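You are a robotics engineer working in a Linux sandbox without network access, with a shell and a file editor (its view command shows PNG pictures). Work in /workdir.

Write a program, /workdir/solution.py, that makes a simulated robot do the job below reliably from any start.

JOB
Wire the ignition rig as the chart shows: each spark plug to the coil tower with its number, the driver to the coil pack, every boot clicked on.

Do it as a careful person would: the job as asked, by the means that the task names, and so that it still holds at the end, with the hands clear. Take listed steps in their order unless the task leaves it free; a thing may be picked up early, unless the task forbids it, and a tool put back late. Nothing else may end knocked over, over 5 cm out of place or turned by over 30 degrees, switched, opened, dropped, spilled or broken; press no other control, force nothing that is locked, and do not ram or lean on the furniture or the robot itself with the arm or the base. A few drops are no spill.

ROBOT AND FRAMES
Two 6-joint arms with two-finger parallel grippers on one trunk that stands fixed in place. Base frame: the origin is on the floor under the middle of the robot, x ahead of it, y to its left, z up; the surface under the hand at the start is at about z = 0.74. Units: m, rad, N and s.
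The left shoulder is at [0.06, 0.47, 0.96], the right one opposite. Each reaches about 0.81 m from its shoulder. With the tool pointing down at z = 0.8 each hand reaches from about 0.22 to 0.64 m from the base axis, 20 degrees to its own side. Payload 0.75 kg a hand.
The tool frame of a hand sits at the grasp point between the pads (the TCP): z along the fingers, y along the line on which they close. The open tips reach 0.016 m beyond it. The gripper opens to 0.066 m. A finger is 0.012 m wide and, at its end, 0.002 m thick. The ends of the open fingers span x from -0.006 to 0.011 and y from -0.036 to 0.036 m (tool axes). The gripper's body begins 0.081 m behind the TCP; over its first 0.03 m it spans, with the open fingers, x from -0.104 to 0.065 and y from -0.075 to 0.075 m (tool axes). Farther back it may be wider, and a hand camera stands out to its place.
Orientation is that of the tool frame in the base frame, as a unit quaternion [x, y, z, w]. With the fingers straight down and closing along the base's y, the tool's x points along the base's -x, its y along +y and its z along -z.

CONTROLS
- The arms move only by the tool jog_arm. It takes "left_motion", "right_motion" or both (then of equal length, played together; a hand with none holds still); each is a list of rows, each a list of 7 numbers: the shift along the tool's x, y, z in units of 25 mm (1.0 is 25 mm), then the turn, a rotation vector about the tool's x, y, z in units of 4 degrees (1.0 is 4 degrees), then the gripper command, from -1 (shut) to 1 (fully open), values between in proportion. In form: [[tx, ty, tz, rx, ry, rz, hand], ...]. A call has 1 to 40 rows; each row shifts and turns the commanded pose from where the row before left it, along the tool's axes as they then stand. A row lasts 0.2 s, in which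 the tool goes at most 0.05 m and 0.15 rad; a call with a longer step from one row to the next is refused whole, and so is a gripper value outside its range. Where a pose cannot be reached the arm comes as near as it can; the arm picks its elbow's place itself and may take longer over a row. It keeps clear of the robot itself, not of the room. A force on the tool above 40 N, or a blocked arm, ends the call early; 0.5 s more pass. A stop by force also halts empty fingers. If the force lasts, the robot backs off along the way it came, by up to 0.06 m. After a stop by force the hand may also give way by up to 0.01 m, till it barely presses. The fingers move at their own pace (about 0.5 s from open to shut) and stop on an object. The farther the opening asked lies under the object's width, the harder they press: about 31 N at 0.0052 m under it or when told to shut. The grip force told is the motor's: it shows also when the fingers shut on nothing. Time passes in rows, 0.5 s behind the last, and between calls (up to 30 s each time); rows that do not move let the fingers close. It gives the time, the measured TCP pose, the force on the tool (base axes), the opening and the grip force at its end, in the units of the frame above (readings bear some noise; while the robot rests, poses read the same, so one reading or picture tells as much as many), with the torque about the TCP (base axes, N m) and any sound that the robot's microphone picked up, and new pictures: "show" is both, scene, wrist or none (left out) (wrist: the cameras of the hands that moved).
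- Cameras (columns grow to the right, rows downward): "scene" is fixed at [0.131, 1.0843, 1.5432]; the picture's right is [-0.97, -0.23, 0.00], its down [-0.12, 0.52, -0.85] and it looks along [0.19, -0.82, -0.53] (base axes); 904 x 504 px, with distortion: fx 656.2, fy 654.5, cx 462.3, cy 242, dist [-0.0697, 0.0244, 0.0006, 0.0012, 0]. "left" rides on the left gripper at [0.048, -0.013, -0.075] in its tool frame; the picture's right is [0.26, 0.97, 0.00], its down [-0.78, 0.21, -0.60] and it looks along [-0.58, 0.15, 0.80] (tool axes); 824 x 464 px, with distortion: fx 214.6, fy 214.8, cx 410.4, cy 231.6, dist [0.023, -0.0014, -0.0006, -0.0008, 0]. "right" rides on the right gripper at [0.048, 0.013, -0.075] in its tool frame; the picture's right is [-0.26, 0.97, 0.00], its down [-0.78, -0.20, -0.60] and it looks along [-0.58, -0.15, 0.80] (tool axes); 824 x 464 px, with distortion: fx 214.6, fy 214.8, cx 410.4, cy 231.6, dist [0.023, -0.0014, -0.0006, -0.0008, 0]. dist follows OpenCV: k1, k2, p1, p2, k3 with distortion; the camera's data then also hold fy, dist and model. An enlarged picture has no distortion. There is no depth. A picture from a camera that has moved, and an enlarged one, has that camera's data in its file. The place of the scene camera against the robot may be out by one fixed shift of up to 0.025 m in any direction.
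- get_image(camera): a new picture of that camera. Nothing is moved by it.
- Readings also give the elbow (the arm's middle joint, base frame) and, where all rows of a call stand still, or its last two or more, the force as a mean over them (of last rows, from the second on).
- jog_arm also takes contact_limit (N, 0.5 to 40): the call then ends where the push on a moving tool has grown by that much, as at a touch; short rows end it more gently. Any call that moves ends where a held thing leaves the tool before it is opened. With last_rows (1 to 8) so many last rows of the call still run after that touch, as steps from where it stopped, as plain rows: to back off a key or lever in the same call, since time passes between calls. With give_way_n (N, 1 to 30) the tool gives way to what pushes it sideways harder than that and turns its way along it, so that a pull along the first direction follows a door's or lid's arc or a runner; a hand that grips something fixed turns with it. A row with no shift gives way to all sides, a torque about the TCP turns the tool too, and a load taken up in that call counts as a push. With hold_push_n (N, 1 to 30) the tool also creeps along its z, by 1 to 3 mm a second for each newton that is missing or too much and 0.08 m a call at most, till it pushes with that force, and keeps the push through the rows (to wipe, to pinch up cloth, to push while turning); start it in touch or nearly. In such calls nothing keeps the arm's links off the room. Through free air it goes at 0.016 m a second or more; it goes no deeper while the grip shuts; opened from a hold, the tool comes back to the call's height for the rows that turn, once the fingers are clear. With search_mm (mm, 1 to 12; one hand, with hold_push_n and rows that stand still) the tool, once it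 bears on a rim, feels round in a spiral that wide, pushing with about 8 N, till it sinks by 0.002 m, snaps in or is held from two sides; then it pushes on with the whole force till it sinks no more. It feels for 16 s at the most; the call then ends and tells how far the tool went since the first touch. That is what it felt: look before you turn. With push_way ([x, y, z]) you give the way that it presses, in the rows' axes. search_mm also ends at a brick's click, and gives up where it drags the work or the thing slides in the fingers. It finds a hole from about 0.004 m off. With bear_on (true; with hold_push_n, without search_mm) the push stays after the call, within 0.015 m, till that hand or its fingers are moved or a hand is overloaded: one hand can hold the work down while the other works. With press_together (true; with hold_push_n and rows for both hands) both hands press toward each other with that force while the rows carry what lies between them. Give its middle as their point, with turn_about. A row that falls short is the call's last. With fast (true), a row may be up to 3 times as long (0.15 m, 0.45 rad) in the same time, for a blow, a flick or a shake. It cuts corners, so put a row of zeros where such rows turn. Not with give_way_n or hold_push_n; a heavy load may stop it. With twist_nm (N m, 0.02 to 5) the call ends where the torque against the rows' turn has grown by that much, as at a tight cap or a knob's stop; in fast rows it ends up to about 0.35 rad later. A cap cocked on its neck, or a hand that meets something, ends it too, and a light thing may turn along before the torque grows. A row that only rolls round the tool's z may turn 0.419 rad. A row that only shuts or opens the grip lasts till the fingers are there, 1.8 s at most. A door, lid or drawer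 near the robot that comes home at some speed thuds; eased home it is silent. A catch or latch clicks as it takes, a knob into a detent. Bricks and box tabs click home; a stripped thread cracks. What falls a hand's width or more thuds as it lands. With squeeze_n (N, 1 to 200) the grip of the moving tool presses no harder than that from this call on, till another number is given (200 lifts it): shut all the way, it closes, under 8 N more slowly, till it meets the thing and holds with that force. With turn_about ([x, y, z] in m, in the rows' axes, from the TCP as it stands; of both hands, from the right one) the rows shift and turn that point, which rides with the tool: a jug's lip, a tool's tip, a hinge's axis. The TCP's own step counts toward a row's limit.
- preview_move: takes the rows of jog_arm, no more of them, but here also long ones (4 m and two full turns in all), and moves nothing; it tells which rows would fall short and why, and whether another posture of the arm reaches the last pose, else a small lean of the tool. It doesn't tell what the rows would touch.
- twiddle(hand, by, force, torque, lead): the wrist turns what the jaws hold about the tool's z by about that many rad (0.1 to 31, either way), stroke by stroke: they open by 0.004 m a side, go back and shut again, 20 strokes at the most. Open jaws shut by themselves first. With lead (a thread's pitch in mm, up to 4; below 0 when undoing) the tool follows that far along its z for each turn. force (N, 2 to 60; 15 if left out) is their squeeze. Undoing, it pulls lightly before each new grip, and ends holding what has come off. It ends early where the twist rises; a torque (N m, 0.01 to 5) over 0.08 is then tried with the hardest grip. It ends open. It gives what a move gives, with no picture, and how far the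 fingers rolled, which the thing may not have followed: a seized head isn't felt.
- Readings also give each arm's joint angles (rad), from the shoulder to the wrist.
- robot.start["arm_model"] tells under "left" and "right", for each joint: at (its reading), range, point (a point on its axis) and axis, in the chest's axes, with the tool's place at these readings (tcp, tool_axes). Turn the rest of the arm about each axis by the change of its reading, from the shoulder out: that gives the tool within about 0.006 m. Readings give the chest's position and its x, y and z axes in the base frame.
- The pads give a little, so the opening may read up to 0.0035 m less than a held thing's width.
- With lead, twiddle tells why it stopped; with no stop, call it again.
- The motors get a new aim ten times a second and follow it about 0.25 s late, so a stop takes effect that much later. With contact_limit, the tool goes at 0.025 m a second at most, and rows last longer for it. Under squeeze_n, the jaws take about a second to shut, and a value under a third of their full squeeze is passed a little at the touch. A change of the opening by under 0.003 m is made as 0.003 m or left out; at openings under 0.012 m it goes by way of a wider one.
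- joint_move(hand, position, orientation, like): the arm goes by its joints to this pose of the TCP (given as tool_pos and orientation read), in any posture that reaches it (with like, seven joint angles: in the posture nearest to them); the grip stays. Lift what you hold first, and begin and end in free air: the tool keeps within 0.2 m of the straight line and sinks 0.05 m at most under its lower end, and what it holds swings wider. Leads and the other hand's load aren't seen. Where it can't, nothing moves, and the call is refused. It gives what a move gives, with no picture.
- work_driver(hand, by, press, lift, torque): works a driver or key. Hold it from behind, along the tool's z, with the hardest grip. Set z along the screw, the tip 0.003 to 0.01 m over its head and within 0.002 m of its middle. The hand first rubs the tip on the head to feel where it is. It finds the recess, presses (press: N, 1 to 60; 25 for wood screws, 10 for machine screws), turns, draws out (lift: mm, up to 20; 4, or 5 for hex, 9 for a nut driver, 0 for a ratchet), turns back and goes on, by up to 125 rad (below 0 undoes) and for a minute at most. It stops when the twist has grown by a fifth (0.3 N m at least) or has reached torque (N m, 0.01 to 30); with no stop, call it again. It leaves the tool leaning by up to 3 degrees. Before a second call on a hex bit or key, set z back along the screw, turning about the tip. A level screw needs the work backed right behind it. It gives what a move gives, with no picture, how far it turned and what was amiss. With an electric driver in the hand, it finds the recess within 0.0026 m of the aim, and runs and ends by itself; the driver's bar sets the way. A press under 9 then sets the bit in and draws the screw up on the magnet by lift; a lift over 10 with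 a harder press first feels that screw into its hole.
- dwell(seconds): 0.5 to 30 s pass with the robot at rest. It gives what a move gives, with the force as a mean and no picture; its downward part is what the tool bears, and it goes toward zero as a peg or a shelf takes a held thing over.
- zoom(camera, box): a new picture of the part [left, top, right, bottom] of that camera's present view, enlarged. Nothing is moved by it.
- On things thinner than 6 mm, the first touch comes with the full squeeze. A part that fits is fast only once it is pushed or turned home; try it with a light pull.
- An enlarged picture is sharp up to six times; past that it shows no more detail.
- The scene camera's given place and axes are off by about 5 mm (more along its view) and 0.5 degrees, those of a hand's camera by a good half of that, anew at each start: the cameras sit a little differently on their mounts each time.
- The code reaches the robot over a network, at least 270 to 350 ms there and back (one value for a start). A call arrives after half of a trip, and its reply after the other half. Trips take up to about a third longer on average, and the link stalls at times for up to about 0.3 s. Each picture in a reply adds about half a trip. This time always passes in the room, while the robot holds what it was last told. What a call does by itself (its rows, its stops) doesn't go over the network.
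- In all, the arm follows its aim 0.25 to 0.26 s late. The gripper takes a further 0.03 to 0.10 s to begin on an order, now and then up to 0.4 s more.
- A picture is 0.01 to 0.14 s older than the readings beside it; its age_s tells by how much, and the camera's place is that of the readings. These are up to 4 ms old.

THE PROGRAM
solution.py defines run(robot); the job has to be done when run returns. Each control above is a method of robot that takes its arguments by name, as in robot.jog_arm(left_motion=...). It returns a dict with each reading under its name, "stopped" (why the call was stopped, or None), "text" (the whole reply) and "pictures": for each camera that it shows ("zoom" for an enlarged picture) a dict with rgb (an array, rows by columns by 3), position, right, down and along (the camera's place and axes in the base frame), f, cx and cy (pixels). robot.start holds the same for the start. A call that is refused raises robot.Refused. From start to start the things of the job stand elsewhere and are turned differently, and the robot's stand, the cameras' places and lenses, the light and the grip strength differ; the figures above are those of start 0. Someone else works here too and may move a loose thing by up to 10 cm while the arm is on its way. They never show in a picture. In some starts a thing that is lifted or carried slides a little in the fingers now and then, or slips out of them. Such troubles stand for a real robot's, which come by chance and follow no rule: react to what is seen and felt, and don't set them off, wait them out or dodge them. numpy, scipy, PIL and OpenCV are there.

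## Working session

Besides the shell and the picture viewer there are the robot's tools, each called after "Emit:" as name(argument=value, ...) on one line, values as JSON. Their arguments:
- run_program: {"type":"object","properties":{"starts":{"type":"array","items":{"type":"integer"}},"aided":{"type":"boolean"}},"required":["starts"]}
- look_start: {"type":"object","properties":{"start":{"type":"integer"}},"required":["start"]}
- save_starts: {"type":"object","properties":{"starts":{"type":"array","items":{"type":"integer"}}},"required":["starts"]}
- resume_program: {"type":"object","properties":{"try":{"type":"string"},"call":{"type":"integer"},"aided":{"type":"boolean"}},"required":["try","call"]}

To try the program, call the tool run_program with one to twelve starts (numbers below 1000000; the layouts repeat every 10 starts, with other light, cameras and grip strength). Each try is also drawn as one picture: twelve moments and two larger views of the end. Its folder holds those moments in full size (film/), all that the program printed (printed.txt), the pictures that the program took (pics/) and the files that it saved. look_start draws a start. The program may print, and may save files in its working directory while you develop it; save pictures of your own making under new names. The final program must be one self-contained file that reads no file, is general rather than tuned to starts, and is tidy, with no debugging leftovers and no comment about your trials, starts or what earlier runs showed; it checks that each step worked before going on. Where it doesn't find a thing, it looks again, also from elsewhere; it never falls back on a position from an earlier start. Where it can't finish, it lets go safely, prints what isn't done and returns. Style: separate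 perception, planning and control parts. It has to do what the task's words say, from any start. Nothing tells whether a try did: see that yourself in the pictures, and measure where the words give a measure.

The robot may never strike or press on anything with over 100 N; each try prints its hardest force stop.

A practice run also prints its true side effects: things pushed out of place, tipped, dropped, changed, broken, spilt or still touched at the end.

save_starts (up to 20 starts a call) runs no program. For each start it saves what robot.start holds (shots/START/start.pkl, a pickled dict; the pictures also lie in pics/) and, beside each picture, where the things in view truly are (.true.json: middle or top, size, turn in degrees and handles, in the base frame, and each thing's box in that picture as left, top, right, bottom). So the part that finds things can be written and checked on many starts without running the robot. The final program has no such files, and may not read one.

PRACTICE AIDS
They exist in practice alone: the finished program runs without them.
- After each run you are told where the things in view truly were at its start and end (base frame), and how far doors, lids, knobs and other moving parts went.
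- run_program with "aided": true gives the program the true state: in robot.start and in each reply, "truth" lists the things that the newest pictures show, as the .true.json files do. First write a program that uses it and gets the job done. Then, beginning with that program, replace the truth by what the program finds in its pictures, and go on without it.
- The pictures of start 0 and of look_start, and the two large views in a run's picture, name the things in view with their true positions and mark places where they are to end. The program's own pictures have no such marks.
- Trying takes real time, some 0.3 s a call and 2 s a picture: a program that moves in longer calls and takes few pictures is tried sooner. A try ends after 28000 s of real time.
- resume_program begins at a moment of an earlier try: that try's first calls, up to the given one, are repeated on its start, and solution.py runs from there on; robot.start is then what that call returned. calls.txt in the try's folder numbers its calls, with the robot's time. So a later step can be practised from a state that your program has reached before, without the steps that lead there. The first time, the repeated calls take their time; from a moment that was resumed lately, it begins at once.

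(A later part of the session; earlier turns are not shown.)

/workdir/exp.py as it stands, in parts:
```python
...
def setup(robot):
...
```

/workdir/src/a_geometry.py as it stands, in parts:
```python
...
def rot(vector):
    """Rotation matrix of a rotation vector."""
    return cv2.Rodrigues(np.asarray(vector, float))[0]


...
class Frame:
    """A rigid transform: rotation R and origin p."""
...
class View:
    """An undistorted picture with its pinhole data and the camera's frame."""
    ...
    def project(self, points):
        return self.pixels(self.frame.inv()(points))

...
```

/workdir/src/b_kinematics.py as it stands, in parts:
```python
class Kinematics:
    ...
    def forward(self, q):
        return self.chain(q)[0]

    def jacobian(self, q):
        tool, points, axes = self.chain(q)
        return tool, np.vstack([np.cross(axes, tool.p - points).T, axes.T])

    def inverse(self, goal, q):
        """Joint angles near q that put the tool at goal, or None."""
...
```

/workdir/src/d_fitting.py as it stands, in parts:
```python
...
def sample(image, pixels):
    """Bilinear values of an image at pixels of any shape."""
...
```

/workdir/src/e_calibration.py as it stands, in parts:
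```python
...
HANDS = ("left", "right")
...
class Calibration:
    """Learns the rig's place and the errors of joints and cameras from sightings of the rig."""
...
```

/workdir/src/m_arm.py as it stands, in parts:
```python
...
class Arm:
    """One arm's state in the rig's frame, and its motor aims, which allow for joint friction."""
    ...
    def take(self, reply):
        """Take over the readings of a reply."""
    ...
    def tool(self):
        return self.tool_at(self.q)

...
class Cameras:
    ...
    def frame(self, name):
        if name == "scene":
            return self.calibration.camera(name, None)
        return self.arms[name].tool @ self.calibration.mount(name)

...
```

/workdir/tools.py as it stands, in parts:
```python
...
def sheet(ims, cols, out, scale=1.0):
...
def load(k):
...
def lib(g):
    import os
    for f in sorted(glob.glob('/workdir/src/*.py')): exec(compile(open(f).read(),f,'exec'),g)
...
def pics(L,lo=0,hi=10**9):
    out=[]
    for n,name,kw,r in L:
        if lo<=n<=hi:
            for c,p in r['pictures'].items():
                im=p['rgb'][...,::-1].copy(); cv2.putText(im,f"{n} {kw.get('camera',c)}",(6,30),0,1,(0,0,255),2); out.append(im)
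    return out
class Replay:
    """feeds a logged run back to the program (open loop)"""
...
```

Emit:
run_program(starts=[12], aided=true)

```text
start 12: the program crashed; ended at 252 s after 174 calls; force stops 1, the hardest at 40 N; side effects: spark lead3 a is still touched; picture: runs/007_start12/film.png
truly, at the start (base frame, m): blue lead middle [0.265, -0.033, 0.745]; blue lead boot middle [0.264, 0.24, 0.749], turned 0.0 degrees; blue lead boot middle [0.267, -0.306, 0.749], turned 180.0 degrees; blue lead middle [0.314, 0.089, 0.745]; blue lead boot middle [0.319, 0.362, 0.749], turned -1.0 degrees; blue lead boot middle [0.308, -0.184, 0.749], turned 179.0 degrees; blue lead middle [0.347, 0.017, 0.745]; blue lead boot middle [0.347, 0.289, 0.749], turned 0.0 degrees; blue lead boot middle [0.347, -0.257, 0.749], turned -180.0 degrees; blue lead middle [0.466, 0.099, 0.745]; blue lead boot middle [0.467, 0.372, 0.749], turned 0.0 degrees; blue lead boot middle [0.466, -0.174, 0.749], turned 180.0 degrees; yellow lead middle [0.438, -0.143, 0.746]; yellow lead boot middle [0.442, 0.019, 0.751], turned 179.0 degrees; yellow lead boot middle [0.434, -0.307, 0.751], turned 179.0 degrees
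truly, at the end (base frame, m): blue lead middle [0.35, 0.018, 0.764]; blue lead boot middle [0.487, 0.09, 0.791], turned -46.0 degrees; blue lead boot middle [0.486, -0.052, 0.79], turned -109.0 degrees; blue lead middle [0.314, 0.089, 0.745]; blue lead boot middle [0.319, 0.362, 0.749], turned -1.0 degrees; blue lead boot middle [0.308, -0.184, 0.749], turned 179.0 degrees; blue lead middle [0.347, 0.017, 0.745]; blue lead boot middle [0.347, 0.29, 0.749], turned 0.0 degrees; blue lead boot middle [0.347, -0.257, 0.749], turned -180.0 degrees; blue lead middle [0.466, 0.099, 0.745]; blue lead boot middle [0.467, 0.372, 0.749], turned 0.0 degrees; blue lead boot middle [0.466, -0.174, 0.749], turned 180.0 degrees; yellow lead middle [0.438, -0.143, 0.746]; yellow lead boot middle [0.442, 0.019, 0.751], turned 179.0 degrees; yellow lead boot middle [0.434, -0.307, 0.751], turned 179.0 degrees
001], [-0.0002, -0.0001, 1.0]]
stops so far: 1, the hardest at 40 N
stopped in row 1 (right hand): the force on the tool passed its limit at 40 N (the readings are from after the stop); the commanded pose is now the measured one
149 held [-13.4  -0.5  17.1] [-52.5  -0.4  23. ] 0.74 0.0168
open [16.5  0.2  2. ] [0. 7.] [-2.4 -3.7 -0.8] [ 2.3 -3.1 -4.8  1.7  2.6 -6.8]
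154 seated [14.4  0.2  1.5] [56.9  0.1  6.4] 1.0 [-0.3 -0.  -0.5 -0.1 -3.5 -0.8]
161 yellow [-49.9  51.4 -44.1] [ 2.4 57.2 -2.1] 0.99
161 blue [ 17.9 -40.   -3.9] [57.2  1.5  3.9] 0.99
161 blue [-172.2  400.8  -56.6] [ 1.3 57.3 -1.8] 0.98
161 blue [-144.5 -270.7  -53.2] [  0.8 -57.2  -4. ] 0.98
161 yellow [ -59.8 -320.   -42.8] [ -0.6 -57.2  -2.9] 0.97
161 blue [-145.9  323.6  -51. ] [ 0.2 57.2 -3.8] 0.97
161 blue [18.4 98.5 -4.2] [57.2 -0.8  2.7] 0.87
161 blue [-21.9 409.2 -55.2] [ 0.8 57.3 -1.8] 0.87
161 blue [-184.6 -196.4  -51.4] [ -1.3 -57.2   2.4] 0.87
161 blue [ -24.  -187.   -51.5] [ -0.8 -57.2   2.6] 0.85
165 boot [-145.4  320.8  -41.2] [-0.  57.3 -0.6] 0.99 0
167 boot [-145.1  320.   -41. ] [-0.1 57.3 -0.4] 0.98 0
169 boot [-145.3  320.5  -41. ] [-0.1 57.3 -0.2] 0.99 0
 at [-0.6  2.3 -0.1  0.4 -1.   8.9] [ 1.9 -4.6  6.3]
172 held [-16.7   0.7  19.4] [-49.5   0.6  28.9] 0.87 0.0178
174 boot [-146.6 -268.8  -41.8] [ -0.1 -57.3  -0.9] 0.92 0
Traceback (most recent call last):
  File "solution.py", line 1020, in run
    pick(robot,cams,L,l); pick(robot,cams,R,r)
                          ~~~~^^^^^^^^^^^^^^^^
  File "solution.py", line 948, in pick
    a.move(grip_frame(boot,30,roll).moved([0,0,up]) if up>.1 else grip_frame(boot,30,roll)@Frame(p=[0,0,-up]),rest=1,step=.03 if up>.02 else .006)
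    ~~~~~~^^^^^^^^^^^^^^^^^^^^^^^^^^^^^^^^^^^^^^^^^^^^^^^^^^^^^^^^^^^^^^^^^^^^^^^^^^^^^^^^^^^^^^^^^^^^^^^^^^^^^^^^^^^^^^^^^^^^^^^^^^^^^^^^^^^^^^^^
  File "solution.py", line 835, in move
    move_together({self: goals}, step, rest)
    ~~~~~~~~~~~~~^^^^^^^^^^^^^^^^^^^^^^^^^^^
  File "solution.py", line 867, in move_together
    paths = {arm: arm.path_to(goals[arm], step) for arm in goals}
                  ~~~~~~~~~~~^^^^^^^^^^^^^^^^^^
  File "solution.py", line 793, in path_to
    raise StepFailed(f"the {self.hand} arm does not reach")
<run_path>.StepFailed: the right arm does not reach
```

```bash
cd /workdir && head -120 runs/007_start12/printed.txt | cut -c1-170
```

```text
left True [-0.1 -0.2 -0.2  1.1 -1.6 -0.5]
right True [-0.2 -0.  -0.4 -0.  -4.8  1. ]
38 yellow [-50.3  52.  -43.3] [ 2.5 57.2 -2.3] 1.0
38 blue [-172.3  400.9  -56.7] [ 1.4 57.2 -2. ] 0.98
38 blue [-226.3 -321.6  -53. ] [  0.4 -57.2  -3.4] 0.98
38 yellow [ -59.8 -320.4  -43.6] [ -0.5 -57.2  -3.5] 0.97
38 blue [-146.1  323.7  -50. ] [ 0.3 57.2 -3.8] 0.97
38 blue [-144.1 -270.8  -53.7] [  0.8 -57.1  -4.5] 0.95
38 blue [-229.7  274.6  -57. ] [-0.1 57.1 -4.5] 0.95
38 blue [-21.4 410.  -56.4] [ 0.9 57.3 -1.6] 0.87
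38 blue [-184.5 -196.6  -50.4] [ -1.3 -57.2   2.5] 0.85
38 blue [ -24.2 -187.3  -52. ] [ -0.9 -57.3   2.2] 0.85
42 boot [-228.6  272.2  -41.5] [-0.3 57.3 -1.1] 1.0 0
44 boot [-228.5  271.1  -40.8] [-0.3 57.3 -0.4] 0.97 0
46 boot [-228.5  271.3  -40.9] [-0.3 57.3 -0.2] 0.99 0
 at [ 1.1  1.7 -0.   1.8 -1.5 -0.9] [ 1.4 -5.1  4.8]
49 held [-16.5   0.9  19.2] [-49.6   1.   28.7] 0.88 0.0178
51 boot [-227.2 -317.9  -41.3] [  0.1 -57.3  -1. ] 0.93 -10
53 boot [-226.9 -317.2  -41.7] [  0.  -57.3  -0.8] 0.92 -10
55 boot [-227.  -317.5  -41.8] [  0.4 -57.3   0.2] 0.94 -10
 at [ 0.5 -0.2 -0.9 -3.1  1.9  3. ] [0.2 3.5 8.2]
58 held [-13.2  -0.7  19.9] [-49.9  -0.4  28.1] 0.82 0.0175
POST 3 roll 0 [ 0.9  0.8  1.3 -0.7  0.8  1.1] A
62 held [-16.6   1.1  19.1] [-49.7   1.5  28.5] 0.85 0.0178
64 True [ 0.1  0.1 -0.9  6.9 -1.4  2.6] [-30.8  -0.1  -0.6] [0.4 0.1] [-8.9 13.1  2.5] [ -3.6   8.8  -2.  -10.5  -2.5   0.2]
66 True [-0.3  0.5 -1.7  6.7 -9.  -0.6] [-21.1  -0.8  -1.2] [-0.3  0.5] [-9.7 11.6  3.3] [ -5.3   7.9  -1.8  -7.5 -10.7   0. ]
67 held [-16.6   1.1  19.2] [-49.7   1.4  28.4] 0.81 0.0178
-0.014 [-14.9   1.5  -0.9] [ 0.1 -0. ] [-10.6  11.8   2. ] [-4.1 11.4 -9.7 -5.1  3.5 -3.3]
-0.009 [-8.9  0.6  0.2] [0.1 0.1] [-10.5  12.4   1.8] [-3.8 10.8 -8.7 -4.1  2.3 -3.5]
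-0.005 [-4.6  0.1  0. ] [0.1 0. ] [-10.1  12.3   2.3] [-3.6  9.2 -6.4 -4.8  1.  -3.3]
-0.002 [-1.6 -0.3 -0.1] [0. 0.] [-11.3  12.9   2.7] [-3.8  8.1 -4.7 -4.6  1.6 -3.8]
0.001 [ 0.4 -0.1 -0.5] [0. 0.] [-11.5  12.9   2.7] [-5.2  8.5 -7.8 -1.7  3.3 -8.5]
0.004 [ 4.3  0.9 -0. ] [0.  0.1] [-10.6  12.3   2.1] [ -3.4  10.1 -10.8  -0.2   5.1  -9.3]
0 [6.2 0.  0.7] [-0.   0.1] [-11.2  13.3   1.4] [-3.  10.4 -9.5  0.3  5.4 -9. ] None
1 [ 6.7 -0.5  0.4] [0.  0.1] [-10.3  10.6   3.1] [ -5.3  11.6 -11.5   2.6   5.3 -13. ] None
2 [ 7.1 -0.4  0.1] [ 0.1 -0.4] [-15.8  14.3   3.6] [-7.   8.5 -2.2 -7.5 -9.6 -3.4] None
3 [ 7.9 -0.6 -0.4] [ 0.2 -0.5] [-4.7 -1.1  5.9] [ -6.7   6.8   2.7 -19.3 -14.1   2.4] None
4 [ 8.2 -0.7 -0.5] [ 0.2 -0.5] [-11.8   6.6   5. ] [ -7.6   6.4   4.6 -27.2 -17.5   6.3] None
5 [10.2  0.1 -0.3] [ 0.3 -0. ] [-8.7  3.5  5.7] [ -7.4   4.8   6.  -23.  -18.3   0.1] None
6 [10.9 -0.1 -0.7] [-0.1  0. ] [-8.3 -0.1  7.2] [ -8.5   5.8   1.2 -20.4 -13.7  -2.2] None
7 [11.1 -0.2 -1. ] [-0.4  0. ] [-14.    8.1   6. ] [-10.    7.5  -5.4 -17.   -8.7  -0.7] None
8 [11.1 -0.3 -0.9] [-0.3 -0.2] [-20.5  16.6   5.5] [-11.1   9.1  -9.8 -20.   -6.4   2.2] None
9 [11.1 -0.2 -1.1] [-0.2 -0.3] [-21.8  17.    5.9] [-12.2   8.9 -10.2 -25.2  -9.    7. ] None
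10 [11.2 -0.3 -1.1] [ 0.  -0.2] [-24.6  18.7   6.9] [-14.7   7.5  -9.5 -26.3 -13.3   5.3] None
11 [11.2 -0.4 -1.2] [ 0.2 -0.3] [-21.5  14.6   7. ] [-17.2   5.9  -8.  -28.4 -18.5   2. ] None
12 [11.3 -0.4 -1.2] [ 0.2 -0.2] [-18.2   9.6   7.2] [-19.6   4.4  -6.9 -30.3 -22.9  -0.5] None
13 [11.4 -0.4 -1.1] [ 0.3 -0.2] [-23.8  15.1   6.4] [-22.2   2.9  -6.  -30.8 -27.2  -4.9] None
14 [13.2 -0.4 -1.2] [ 0.2 -0. ] [-15.5   4.    6.3] [-21.7   0.7  -5.7 -29.6 -23.3  -9. ] None
15 [14.5 -0.4 -1.2] [-0.   0.2] [-14.5   3.1   6.2] [-22.5   0.6 -10.6 -22.2 -15.3 -16.8] None
16 [14.7 -0.4 -1.2] [-0.6 -0. ] [-25.9  18.4   1.8] [-23.3   2.2 -16.2 -23.7 -10.8  -7.3] None
17 [14.9 -0.4 -1.3] [-0.3 -0.3] [-27.2  18.9   3.2] [-24.8   0.2 -13.7 -29.1 -16.3  -0.1] None
18 [14.8 -0.5 -1.5] [-0.3 -0.4] [-25.2  12.8   5.1] [-26.2  -1.1 -12.6 -35.6 -20.1   9.2] None
19 [14.9 -0.6 -1.5] [ 0.3 -0.5] [-22.9  10.1   4.1] [-27.4  -2.9 -10.4 -43.4 -23.7   5.3] None
20 [15.7 -0.8 -1.2] [ 0.1 -0.2] [-18.1   5.4   2.1] [-28.8  -4.8  -9.1 -44.3 -24.3   4.8] None
21 [16.2 -0.7 -1.2] [ 0.1 -0.1] [-24.2  10.1   3.5] [-30.6  -6.1  -9.4 -44.1 -24.4   2.1] None
22 [16.2 -0.8 -1.2] [-0.1 -0.1] [-29.2  14.6   4.8] [-32.9  -6.4 -11.3 -44.8 -24.1   1.3] None
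23 [16.2 -0.9 -1.2] [-0.1 -0.2] [-28.5  13.2   5.4] [-35.1  -6.8 -12.9 -46.1 -24.    2. ] None
24 [16.2 -1.  -1.2] [ 0.  -0.2] [-25.3   7.1   5.7] [-37.4  -7.2 -14.5 -47.6 -23.5  -1.3] None
25 [16.3 -1.  -1.2] [ 0.1 -0.1] [-29.3  10.7   4.8] [-39.8  -8.  -15.4 -48.6 -23.3  -5.1] None
26 [16.4 -1.1 -1.3] [-0.1 -0.1] [-29.5   7.4   3.8] [-42.2  -9.  -16.2 -49.1 -23.3  -6. ] None
27 [16.5 -1.2 -1.2] [-0.2 -0.1] [-28.    6.4   4.5] [-44.7  -9.7 -17.6 -49.1 -22.7  -5.3] None
28 [16.7 -1.2 -1.2] [-0.4 -0.1] [-34.9  16.2   3.2] [-46.9 -10.4 -18.8 -49.6 -21.9  -2.2] None
force: 27.1
right_joint angles: [0.707, 0.195, 0.0, 2.096, -0.429, 0.297, 1.168]
right_elbow: [0.1489, -0.394, 1.243]
left joints allow a turn about the tool's z of: [4.014, -1.92]
chest position: [-0.0007, 0.0001, 0.9601]
chest axes: [[1.0, 0.0, 0.0006], [0.0, 1.0, -0.0002], [-0.0006, 0.0002, 1.0]]
103 held [-16.2   1.2  17.9] [-50.8   1.6  26.4] 0.8 0.0178
open [16.2 -1.   0.4] [-0.3  1.9] [-7.   7.2  1.7] [  2.9  -3.    2.9 -17.9  -7.3  14.9]
108 seated [14.8 -0.1  1.1] [57.3 -0.2  1.2] 0.9902912621359223 [-0.4  0.3 -0.4 -1.1 -2.8 -0.9]
POST 5 roll 0 [ 0.9  0.8  1.2 -0.5  0.8  1.2] A
111 held [-12.7  -0.5  19.2] [-49.2  -0.5  29.3] 0.71 0.0174
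113 True [ 0.6 -0.4 -0.3 -2.  -2.4  1.1] [-28.9  -4.1  -4.6] [-0.2 -0.2] [ -8.3 -13.9   2.6] [  1.6   9.   -4.1 -12.1  -3.3  10.5]
115 True [ 0.5 -0.3 -0.2  0.2 -3.3  1.9] [-20.7  -2.1  -3. ] [-0.2 -0.1] [ -7.3 -11.3   2.4] [  0.5  11.5 -12.3  -5.8  -1.1   5.2]
116 held [-12.6  -0.5  19.9] [-49.2  -0.5  29.3] 0.75 0.0174
-0.014 [-14.    0.8   0.3] [-0.   0.1] [-10.1 -14.2   2.7] [ -0.6  13.3 -10.7  -5.6   3.1   3.9]
-0.009 [-8.8  0.6  0. ] [-0.1 -0. ] [-10.5 -14.    1.3] [  0.1  13.  -10.2  -7.2   4.3   2.3]
-0.005 [-5.3  0.5 -0.7] [-0.1  0.1] [-10.  -14.    2.4] [-1.4 10.9 -9.3 -4.1  3.1 -2. ]
-0.002 [-3.2  0.3 -1.1] [0.1 0. ] [-10.1 -14.4   3. ] [ -3.1  11.4 -12.7  -1.6   4.5  -3.6]
0.001 [ 1.9  0.1 -0.1] [ 0.2 -0. ] [-10.1 -14.1   2.2] [-0.3  9.3 -6.6 -6.   0.8  6. ]
0.004 [ 4.   0.3 -0.4] [ 0.2 -0.1] [-10.3 -13.9   2.6] [-1.5  8.1 -3.7 -6.8 -3.1 12.8]
0 [ 5.  -0.3 -0.5] [-0.1 -0.1] [ -9.  -11.6   3. ] [-1.6  7.9 -4.1 -8.1 -4.8 11.1] None
1 [ 6.3 -0.5 -0.6] [-0.3 -0.1] [-11.4 -12.8   3.4] [-1.8  6.8 -3.4 -7.4 -7.   6. ] None
2 [ 6.7 -0.2 -0.5] [-0.2 -0.1] [-12.2 -12.2   3.4] [-3.2  7.4 -5.2 -7.9 -7.9  2.8] None
3 [ 7.9  0.6 -0.1] [-0.3 -0.2] [-13.6 -16.8   3.3] [ -3.3   6.2  -1.6 -12.8  -9.8   2.3] None
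4 [ 8.2  0.7 -0. ] [-0.1 -0.2] [-9.5 -8.4  4.7] [ -5.    7.3  -2.8 -15.  -10.3   0.6] None
5 [ 8.4  0.7 -0. ] [-0.  -0.1] [-11.7 -10.6   5.1] [ -7.    8.1  -3.9 -16.4 -11.3   0.2] None
6 [8.9 0.7 0.1] [ 0.2 -0.1] [-12.3 -10.9   5.2] [ -8.3   9.6  -6.  -17.9 -10.3   2.2] None
7 [ 9.2  0.7 -0.2] [ 0.  -0.2] [-19.4 -19.    6. ] [ -9.8   9.5  -5.5 -21.1 -12.2   3. ] None
8 [10.7  0.   0.1] [ 0.2 -0.1] [-15.  -13.3   4.5] [ -9.3   9.5  -4.5 -23.2 -13.9   9.2] None
9 [11.1 -0.   0. ] [ 0.2 -0.1] [-16.6 -12.7   5.4] [-10.4  11.4  -7.6 -24.1 -14.2  12.6] None
10 [12.   0.3 -0.7] [-0.  -0.1] [-19.2 -18.5   5.9] [-10.9  10.1  -6.8 -26.  -14.2  10.5] None
11 [12.8 -0.3 -1.6] [-0.1 -0. ] [-18.  -17.    7.6] [-12.3   8.5  -9.1 -22.  -13.8   5.4] None
12 [13.1 -0.3 -1.8] [0.  0.1] [-20.9 -17.8   4.7] [-14.7   7.6 -13.1 -16.1 -12.8  -0.6] None
13 [13.2 -0.3 -2. ] [-0.  -0.1] [-23.1 -23.    3.6] [-17.1   5.2 -13.1 -14.7 -17.1  -2.4] None
14 [13.1 -0.  -2.1] [ 0.1 -0.4] [-23.5 -20.4   4.9] [-18.2   3.5 -12.7 -20.6 -19.7   2.7] None
15 [14.9 -0.1 -2.1] [-0.1 -0.3] [-14.3  -7.6   5.8] [-16.1   0.9 -11.5 -25.9 -16.7   3.8] None
16 [15.3 -0.2 -2. ] [-0.  -0.3] [-19.9 -16.    4.1] [-16.2   1.  -15.4 -28.7 -13.4   3.1] None
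17 [16.3 -0.2 -1.8] [-0.1 -0.2] [-25.5 -22.2   2.6] [-16.5  -1.9 -13.1 -30.9 -16.4   3.8] None
18 [16.4 -0.2 -1.8] [-0.1 -0.2] [-27.6 -22.5   2.6] [-18.4  -3.9 -12.7 -32.2 -20.3   3.3] None
19 [16.5 -0.2 -1.8] [-0.3 -0.3] [-18.6  -8.6   5.1] [-20.2  -6.6 -10.1 -35.7 -26.8   2.1] None
20 [16.7 -0.1 -1.8] [-0.1 -0.2] [-24.3 -15.7   4.1] [-22.2  -8.7  -9.4 -36.4 -30.7   0.9] None
21 [16.8 -0.1 -1.9] [-0.1 -0.2] [-14.1  -2.2   7.6] [-24.1 -11.1  -8.5 -37.5 -34.7  -0. ] None
22 [16.8 -0.2 -1.9] [-0.1 -0.2] [-25.6 -14.1   6. ] [-26.  -12.1 -10.2 -38.4 -36.7  -1. ] None
23 [16.9  0.  -2. ] [ 0.  -0.2] [-20.5  -5.7   8.1] [-27.8 -14.1 -10.4 -39.6 -38.9  -0.5] None
24 [16.9  0.1 -2.1] [ 0.1 -0.3] [-28.3 -17.1   6. ] [-29.3 -15.3 -11.9 -42.  -39.8   1.7] None
25 [16.3  0.1 -2. ] [ 0.2 -0.5] [-5.7 -4.9  1.5] [0. 0. 0. 0. 0. 0.] stopped in row 1 (right hand): the force on the tool passed its limit at 40 N (the readings are from 
-0.0001, 0.0001, 0.9601]
chest axes: [[1.0, 0.0, 0.0002], [0.0, 1.0, 0.0001], [-0.0002, -0.0001, 1.0]]
stops so far: 1, the hardest at 40 N
stopped in row 1 (right hand): the force on the tool passed its limit at 40 N (the readings are from after the stop); the commanded pose is now the measured one
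149 held [-13.4  -0.5  17.1] [-52.5  -0.4  23. ] 0.74 0.0168
open [16.5  0.2  2. ] [0. 7.] [-2.4 -3.7 -0.8] [ 2.3 -3.1 -4.8  1.7  2.6 -6.8]
154 seated [14.4  0.2  1.5] [56.9  0.1  6.4] 1.0 [-0.3 -0.  -0.5 -0.1 -3.5 -0.8]
161 yellow [-49.9  51.4 -44.1] [ 2.4 57.2 -2.1] 0.99
161 blue [ 17.9 -40.   -3.9] [57.2  1.5  3.9] 0.99
161 blue [-172.2  400.8  -56.6] [ 1.3 57.3 -1.8] 0.98
161 blue [-144.5 -270.7  -53.2] [  0.8 -57.2  -4. ] 0.98
161 yellow [ -59.8 -320.   -42.8] [ -0.6 -57.2  -2.9] 0.97
```

```bash
cd /workdir && python -c "
from tools import *
import collections,re
L=load('7')
keys=collections.Counter(); lines=collections.Counter()
for n,name,kw,r in L:
    keys.update(r.keys())
    for l in r['text'].split('\n'): lines[re.sub(r'[-\d.]+','#',l)[:150]]+=1
print(keys); 
for k,v in lines.items(): print(v,k)
ims=[i for n in (28,29,30,31,32,108,154,160,161) for i in pics(L,n,n)]
ims[:2]=[(255*(i/255)**.5).astype(np.uint8) for i in ims[:2]]
sheet(ims,2,'view/a.jpg',1)
"
```

```text
Counter({'stopped': 175, 'text': 175, 'truth': 175, 'pictures': 175, 'time_s': 123, 'left_tool_pos': 123, 'left_orientation': 123, 'left_wrist_force': 123, 'left_torque': 123, 'left_grip_width': 123, 'left_gripper_force': 123, 'left_joint angles': 123, 'left_elbow': 123, 'right_tool_pos': 123, 'right_orientation': 123, 'right_wrist_force': 123, 'right_torque': 123, 'right_grip_width': 123, 'right_gripper_force': 123, 'right_joint angles': 123, 'right_elbow': 123, 'chest position': 123, 'chest axes': 123, "left joints allow a turn about the tool's z of": 69, "right joints allow a turn about the tool's z of": 61, 'stops so far': 14, '2.25 times; it has an f, cx and cy of its own': 9, 'left_mean force': 5, 'right_mean force': 5, 'taken': 4, '2.11 times; it has an f, cx and cy of its own': 2, '1.65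 times; it has an f, cx and cy of its own': 2, '2.64 times; it has an f, cx and cy of its own': 2, '3.74 times; it has an f, cx and cy of its own': 2, '3.13 times; it has an f, cx and cy of its own': 2, '3.22 times; it has an f, cx and cy of its own': 2, 'heard': 2, '3.33 times; it has an f, cx and cy of its own': 2, 'arm_model': 1, '2.10 times; it has an f, cx and cy of its own': 1, '1.98 times; it has an f, cx and cy of its own': 1, '2.26 times; it has an f, cx and cy of its own': 1, '2.05 times; it has an f, cx and cy of its own': 1, '2.03 times; it has an f, cx and cy of its own': 1, '2.28 times; it has an f, cx and cy of its own': 1, '2.63 times; it has an f, cx and cy of its own': 1, '2.67 times; it has an f, cx and cy of its own': 1, '3.35 times; it has an f, cx and cy of its own': 1, '2.69 times; it has an f, cx and cy of its own': 1, '3.92 times; it has an f, cx and cy of its own': 1, '3.42 times; it has an f, cx and cy of its own': 1, '3.40 times; it has an f, cx and cy of its own': 1, '2.94 times; it has an f, cx and cy of its own': 1, '2.79 times; it has an f, cx and cy of its own': 1, '3.19 times; it has an f, cx and cy of its own': 1, '2.17 times; it has an f, cx and cy of its own': 1, '4.37 times; it has an f, cx and cy of its own': 1, '2.93 times; it has an f, cx and cy of its own': 1, '2.80 times; it has an f, cx and cy of its own': 1, 'stopped in row 1 (right hand)': 1, '3.36 times; it has an f, cx and cy of its own': 1, '2.24 times; it has an f, cx and cy of its own': 1, '4.42 times; it has an f, cx and cy of its own': 1, '3.38 times; it has an f, cx and cy of its own': 1, '2.56 times; it has an f, cx and cy of its own': 1})
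123 time_s: #
123 left_tool_pos: [#, #, #]
123 left_orientation: [#, #, #, #]
123 left_wrist_force: [#, #, #]
123 left_torque: [#, #, #]
123 left_grip_width: #
123 left_gripper_force: #
123 left_joint angles: [#, #, #, #, #, #, #]
123 left_elbow: [#, #, #]
123 right_tool_pos: [#, #, #]
123 right_orientation: [#, #, #, #]
123 right_wrist_force: [#, #, #]
123 right_torque: [#, #, #]
123 right_grip_width: #
123 right_gripper_force: #
123 right_joint angles: [#, #, #, #, #, #, #]
123 right_elbow: [#, #, #]
123 chest position: [#, #, #]
123 chest axes: [[#, #, #], [#, #, #], [#, #, #]]
69 left joints allow a turn about the tool's z of: [#, #]
61 right joints allow a turn about the tool's z of: [#, #]
4 taken
48 # times; it has an f, cx and cy of its own
5 left_mean force: [#, #, #]
5 right_mean force: [#, #, #]
2 heard: snap
14 stops so far: #, the hardest at # N
1 stopped in row # (right hand): the force on the tool passed its limit at # N (the readings are from after the stop); the commanded pose is now the mea
```

View /workdir/view/a.jpg

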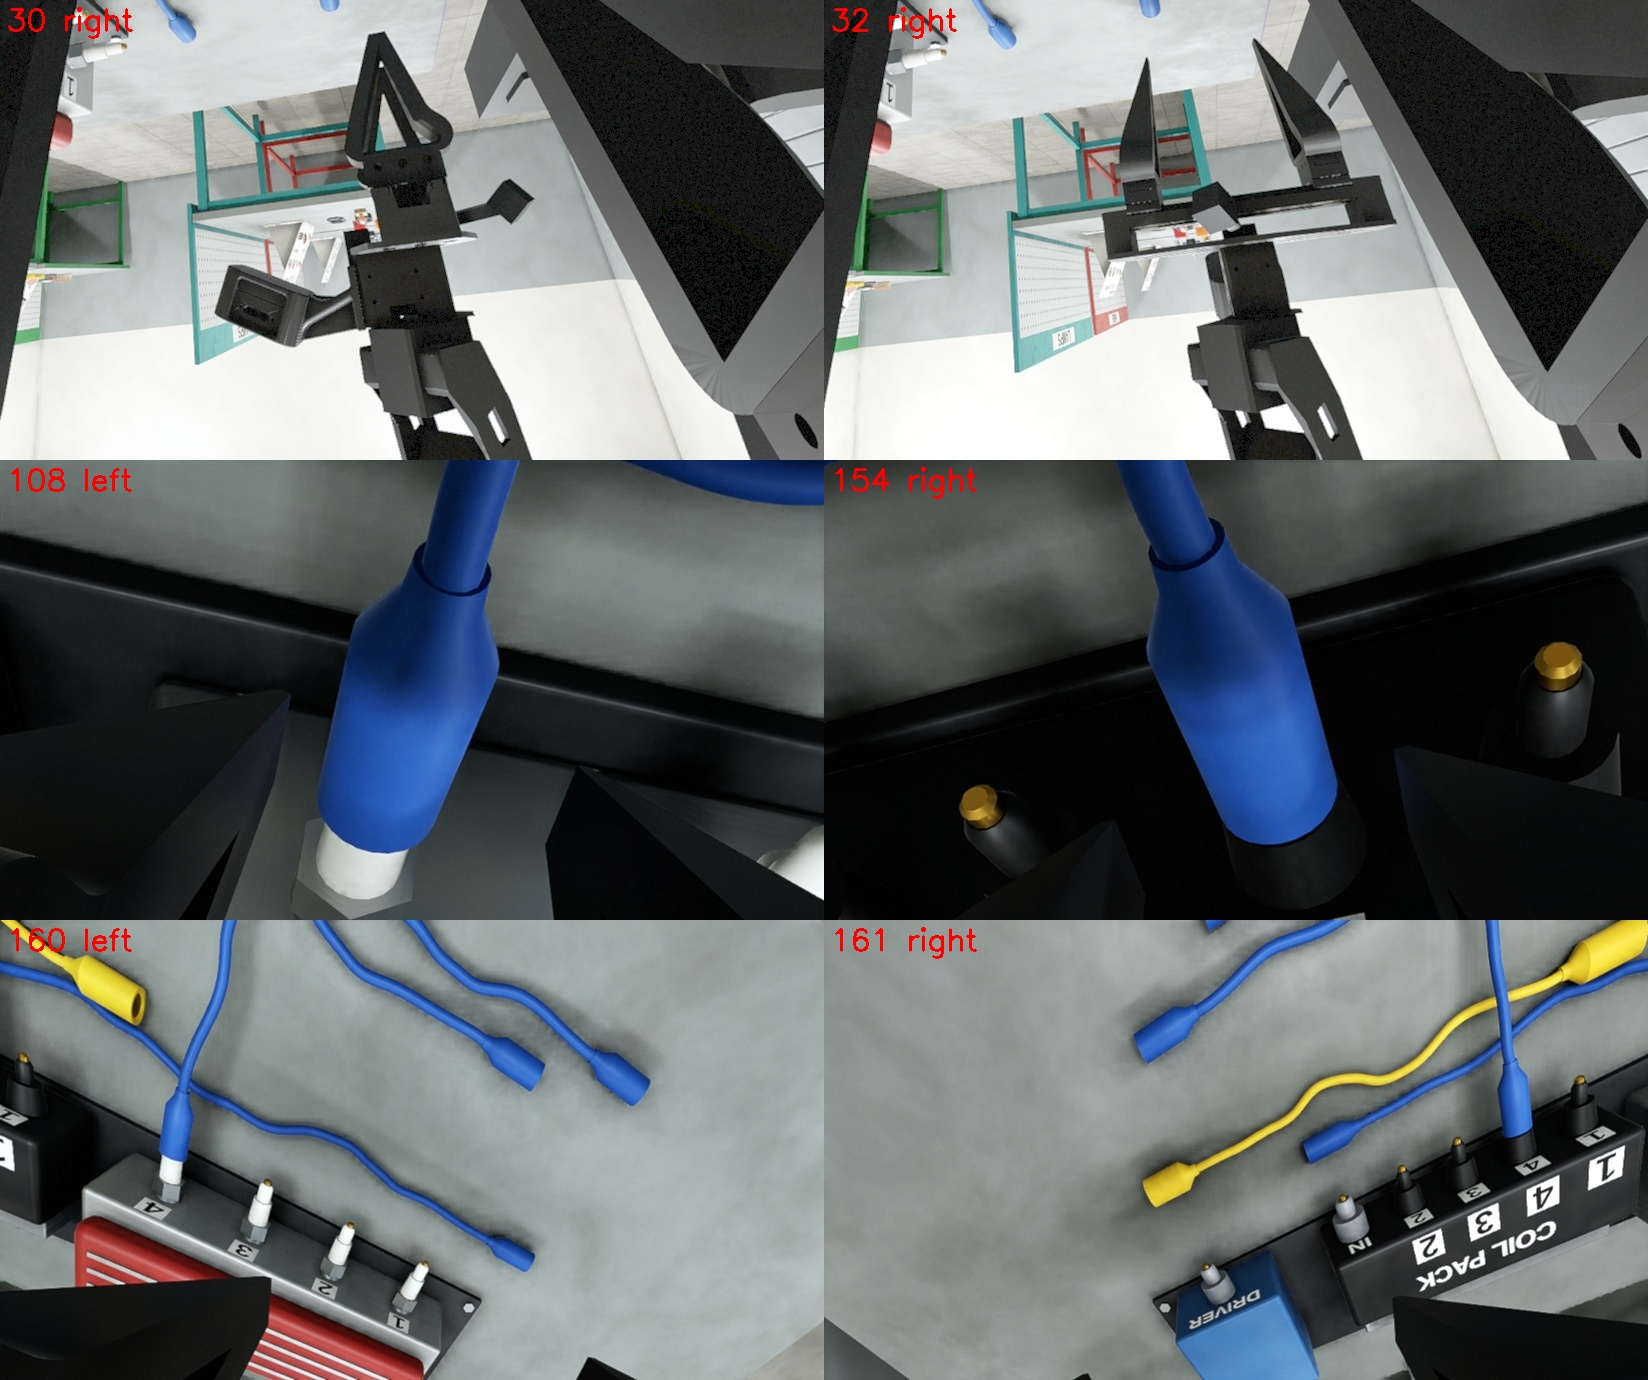

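```bash
cd /workdir; cat > t14.py <<'E'
from tools import *
lib(globals()); exec(open('exp.py').read())
import io,contextlib,time
R=Replay(7)
with contextlib.redirect_stdout(io.StringIO()): cal,arms,cams,truth=setup(R)
ims=[]
for n,name,kw,r in R.L:
    if 'heard' in r: print(n,repr(r['heard']),'k',n-74 if n<104 else n-123)
    if name=='jog_arm':
        for a in arms.values(): a.take(r)
    if n in(30,32):
        v=View(r['pictures']['zoom']); v.frame=cams.frame('right'); a=arms['left']
        u,w=np.meshgrid(np.arange(-.15,.15,.0005),np.arange(-.24,.03,.0005))
        for off in ((-.04,0) if n==30 else (0.01,)):
            P=np.dstack([u,u*0+off,w]) if n==30 else np.dstack([u*0+off,u,w])
            im=sample(v.rgb,v.project(a.tool(P)))[...,::-1]; im=(255*(im/255)**.4).astype(np.uint8).copy()
            for k in range(-14,15,2): x=int((k/100+.15)/.0005); cv2.line(im,(x,0),(x,600),(0,0,255) if k==0 else (255,150,0),1); cv2.putText(im,str(k),(x+1,12),0,.4,(0,0,255))
            for k in range(-22,3,2): y=int((k/100+.24)/.0005); cv2.line(im,(0,y),(600,y),(0,0,255) if k==0 else (255,150,0),1); cv2.putText(im,str(k),(1,y-2),0,.4,(0,0,255))
            ims.append(im)
sheet(ims,3,'view/a.jpg',1)
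E
python t14.py
```

```text
94 'snap' k 20
140 'snap' k 17
```

View /workdir/view/a.jpg

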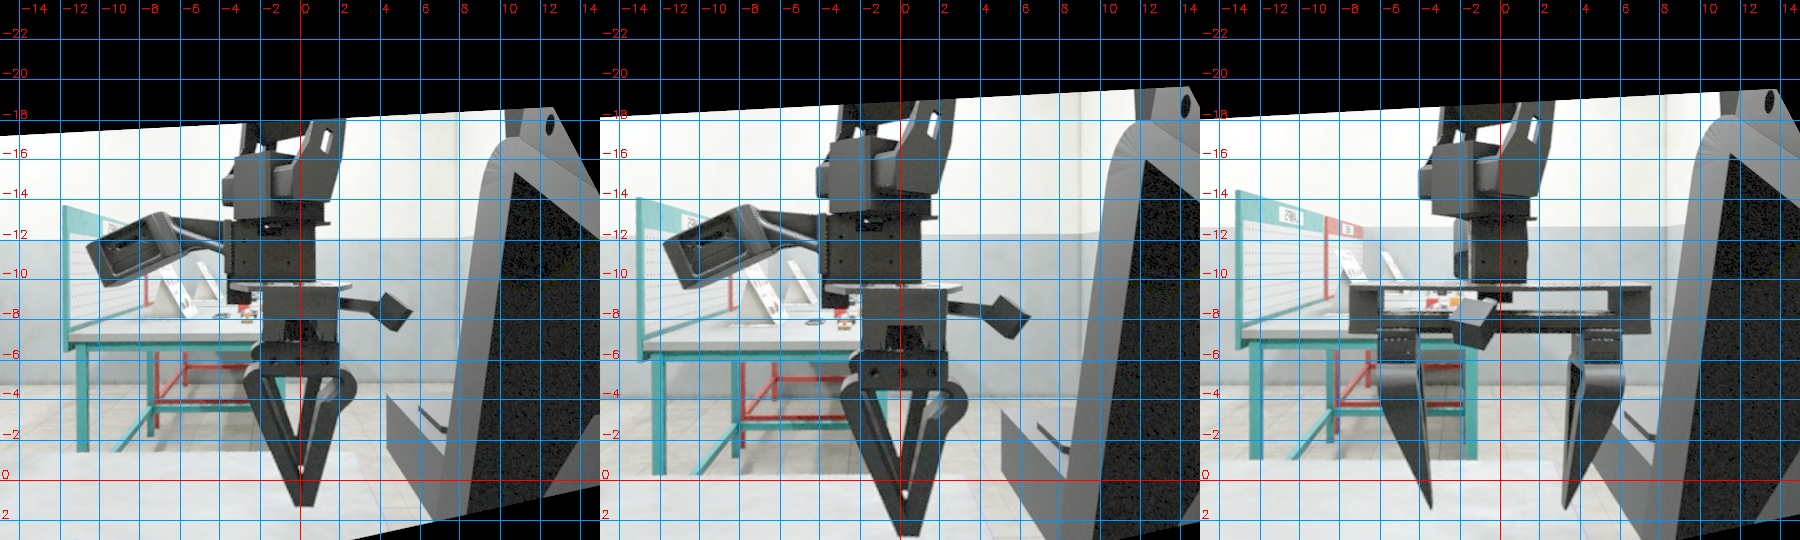

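```bash
cd /workdir
cat > t16.py <<'E'
from tools import *
lib(globals()); exec(open('exp.py').read())
import sys
def data(k):
    L=load(k); st=L[0][3]; cal=Calibration(st)
    class Rb: start=st
    arms={h:Arm(Rb,h,cal) for h in HANDS}; cmd={h:a.kinematics.forward(a.q) for h,a in arms.items()}; out=[]
    for n,name,kw,r in L:
        if name!='jog_arm': continue
        for h,a in arms.items():
            a.take(r)
            if h+'_motion' not in kw: continue
            for row in kw[h+'_motion']: cmd[h]=cmd[h]@Frame(rot(np.radians(np.array(row[3:6])*4)),np.array(row[:3])*.025)
            if r['stopped']: cmd[h]=a.kinematics.forward(a.q)
            aim=a.kinematics.inverse(cmd[h],a.q)
            out.append((n,h,a.q.copy(),aim-a.q,np.r_[r[h+'_wrist_force'],r[h+'_torque']],a.kinematics.jacobian(a.q)[1]))
    return out
if __name__=='__main__':
    D=data(7); np.set_printoptions(precision=2)
    for lo,hi in((63,102),(112,147)):
        d=[e for e in D if lo<=e[0]<=hi]
        lag=np.array([e[3] for e in d]); W=np.array([e[4] for e in d]); tau=np.array([-e[5].T@e[4] for e in d])
        for j in range(6):
            A=np.c_[lag[:,j],np.ones(len(d))]; c=np.linalg.lstsq(A,tau[:,j],rcond=None)[0]; print(j,c,np.std(A@c-tau[:,j]).round(2),np.std(tau[:,j]).round(2))
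        A=np.c_[lag,np.ones(len(d))]; c=np.linalg.lstsq(A,tau,rcond=None)[0]; print(c.T,np.std(A@c-tau,0))
        for e,t in list(zip(d,tau))[::3]: print(e[0],e[3]*1e3,t,e[4][3:])
E
python t16.py
```

```text
0 [182.62   1.22] 0.84 2.6
1 [81.59 -1.06] 1.36 1.48
2 [324.29  -2.7 ] 1.56 2.47
3 [45.64 -0.31] 0.39 0.85
4 [29.45 -2.71] 1.03 1.08
5 [ 1.37 -0.06] 0.08 0.08
[[ 131.91  -40.72 -134.88  140.78  -76.33  101.19    1.96]
 [  44.48  207.05  203.86 -159.21   28.25 -165.84   -2.78]
 [ 260.92 -116.67  288.96 -214.32   93.38 -266.44   -2.5 ]
 [  50.08  -16.68   39.59    1.94    7.38  -14.91   -0.04]
 [ 119.02 -132.47  144.87  -93.76   79.4  -118.59   -0.84]
 [ -13.34   -4.91    3.48   12.89    4.55   14.03    0.15]] [0.54 0.79 1.2  0.16 0.54 0.04]
63 [ -3.     9.51  -1.4  -10.54  -4.5    1.91] [ 1.67 -0.95 -4.55 -0.54 -2.6   0.01] [-0.17 -0.11 -0.13]
69 [-3.8  10.77 -8.68 -4.12  2.28 -3.53] [ 1.03 -1.35 -4.77 -0.69 -2.59 -0.  ] [-0.19 -0.09 -0.12]
72 [-5.15  8.51 -7.79 -1.75  3.29 -8.54] [ 0.98 -1.01 -4.76 -0.65 -2.76  0.  ] [-0.17 -0.12 -0.11]
75 [ -5.27  11.65 -11.5    2.56   5.28 -13.05] [ 0.64 -0.52 -3.88 -0.55 -2.46 -0.  ] [-0.02 -0.05 -0.01]
78 [ -7.56   6.39   4.58 -27.16 -17.52   6.25] [-1.34  0.61 -2.85 -0.79 -2.14 -0.1 ] [0.25 0.05 0.27]
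81 [ -9.99   7.49  -5.44 -17.02  -8.7   -0.75] [-1.51  0.82 -3.34 -0.81 -2.47 -0.06] [ 0.25 -0.05  0.22]
84 [-14.72   7.54  -9.53 -26.29 -13.25   5.33] [-1.17 -0.67 -7.61 -1.68 -4.56 -0.1 ] [-0.22 -0.06 -0.02]
87 [-22.24   2.93  -6.05 -30.77 -27.19  -4.88] [-2.11 -0.78 -7.02 -1.87 -4.29 -0.19] [0.09 0.11 0.28]
90 [-23.26   2.2  -16.22 -23.67 -10.79  -7.3 ] [-1.8  -3.69 -9.43 -2.08 -4.68 -0.01] [-0.16 -0.09 -0.09]
93 [-27.37  -2.9  -10.38 -43.38 -23.72   5.3 ] [-3.84 -1.72 -6.62 -2.12 -3.69 -0.11] [0.35 0.3  0.35]
96 [-32.9   -6.39 -11.33 -44.77 -24.15   1.34] [-4.66 -1.91 -8.25 -2.43 -4.15 -0.01] [-0.13 -0.03 -0.07]
99 [-39.75  -7.95 -15.44 -48.58 -23.29  -5.11] [-6.06 -1.87 -7.71 -2.86 -3.92 -0.17] [0.14 0.28 0.3 ]
102 [-46.89 -10.43 -18.81 -49.57 -21.89  -2.17] [ -6.08  -3.71 -10.47  -3.16  -4.9    0.01] [-0.07  0.04 -0.05]
0 [214.2    1.34] 0.65 2.04
1 [-0.18 -0.88] 1.2 1.2
2 [256.52  -3.19] 1.71 1.96
3 [45.85 -0.13] 0.26 0.6
4 [30.74 -3.02] 0.9 0.98
5 [ 4.26 -0.04] 0.07 0.07
[[  14.15   37.38   29.36   48.42   77.87   24.61    1.2 ]
 [ 132.87   78.64   71.25  -14.52 -138.61  -67.72   -1.06]
 [ 368.68   -8.12   46.27  -22.   -186.36 -101.05   -3.59]
 [  39.83   17.24   25.14   22.04  -17.43   -4.1    -0.24]
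 [ 204.81  -46.01   -0.93  -11.38  -70.38  -44.67   -2.07]
 [  -6.95   -0.17    1.66    9.     -1.      6.17    0.06]] [0.5  1.03 1.58 0.17 0.74 0.06]
112 [  1.14   9.73  -6.24 -12.13  -1.73   9.23] [ 1.58 -0.96 -4.49 -0.51 -2.62 -0.04] [0.3  0.01 0.12]
118 [  0.09  13.   -10.17  -7.17   4.25   2.26] [ 0.88 -1.76 -5.1  -0.55 -2.8   0.06] [ 0.21 -0.15  0.18]
121 [-0.28  9.25 -6.59 -5.95  0.82  6.05] [ 1.27 -1.19 -4.64 -0.38 -2.8   0.04] [ 0.22 -0.17  0.16]
124 [-1.81  6.78 -3.4  -7.45 -7.01  6.03] [ 0.33 -0.71 -4.4  -0.46 -2.87  0.09] [-0.04 -0.08  0.08]
127 [ -5.02   7.25  -2.83 -14.97 -10.27   0.57] [-0.31  0.52 -2.72 -0.54 -2.26 -0.12] [-0.23  0.14 -0.26]
130 [ -9.83   9.55  -5.51 -21.14 -12.19   3.01] [-0.43 -0.52 -6.44 -0.93 -4.21  0.01] [ 0.1  -0.2   0.06]
133 [-10.93  10.13  -6.84 -26.02 -14.17  10.55] [-0.34 -0.71 -6.5  -1.14 -4.33 -0.1 ] [ 0.04  0.07 -0.09]
136 [-17.12   5.21 -13.07 -14.66 -17.13  -2.36] [-0.34 -2.82 -8.91 -1.35 -5.22  0.03] [ 0.15 -0.16  0.12]
139 [-16.19   0.99 -15.42 -28.71 -13.41   3.1 ] [-1.64 -1.62 -6.65 -1.41 -4.03 -0.06] [-0.01  0.11 -0.07]
142 [-20.21  -6.55 -10.07 -35.7  -26.82   2.13] [-3.92 -0.52 -4.72 -1.86 -3.1  -0.15] [-0.32  0.61 -0.33]
145 [-26.03 -12.15 -10.17 -38.44 -36.74  -0.95] [-4.79 -1.03 -6.84 -2.03 -4.17 -0.01] [-0.23  0.19 -0.13]
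```

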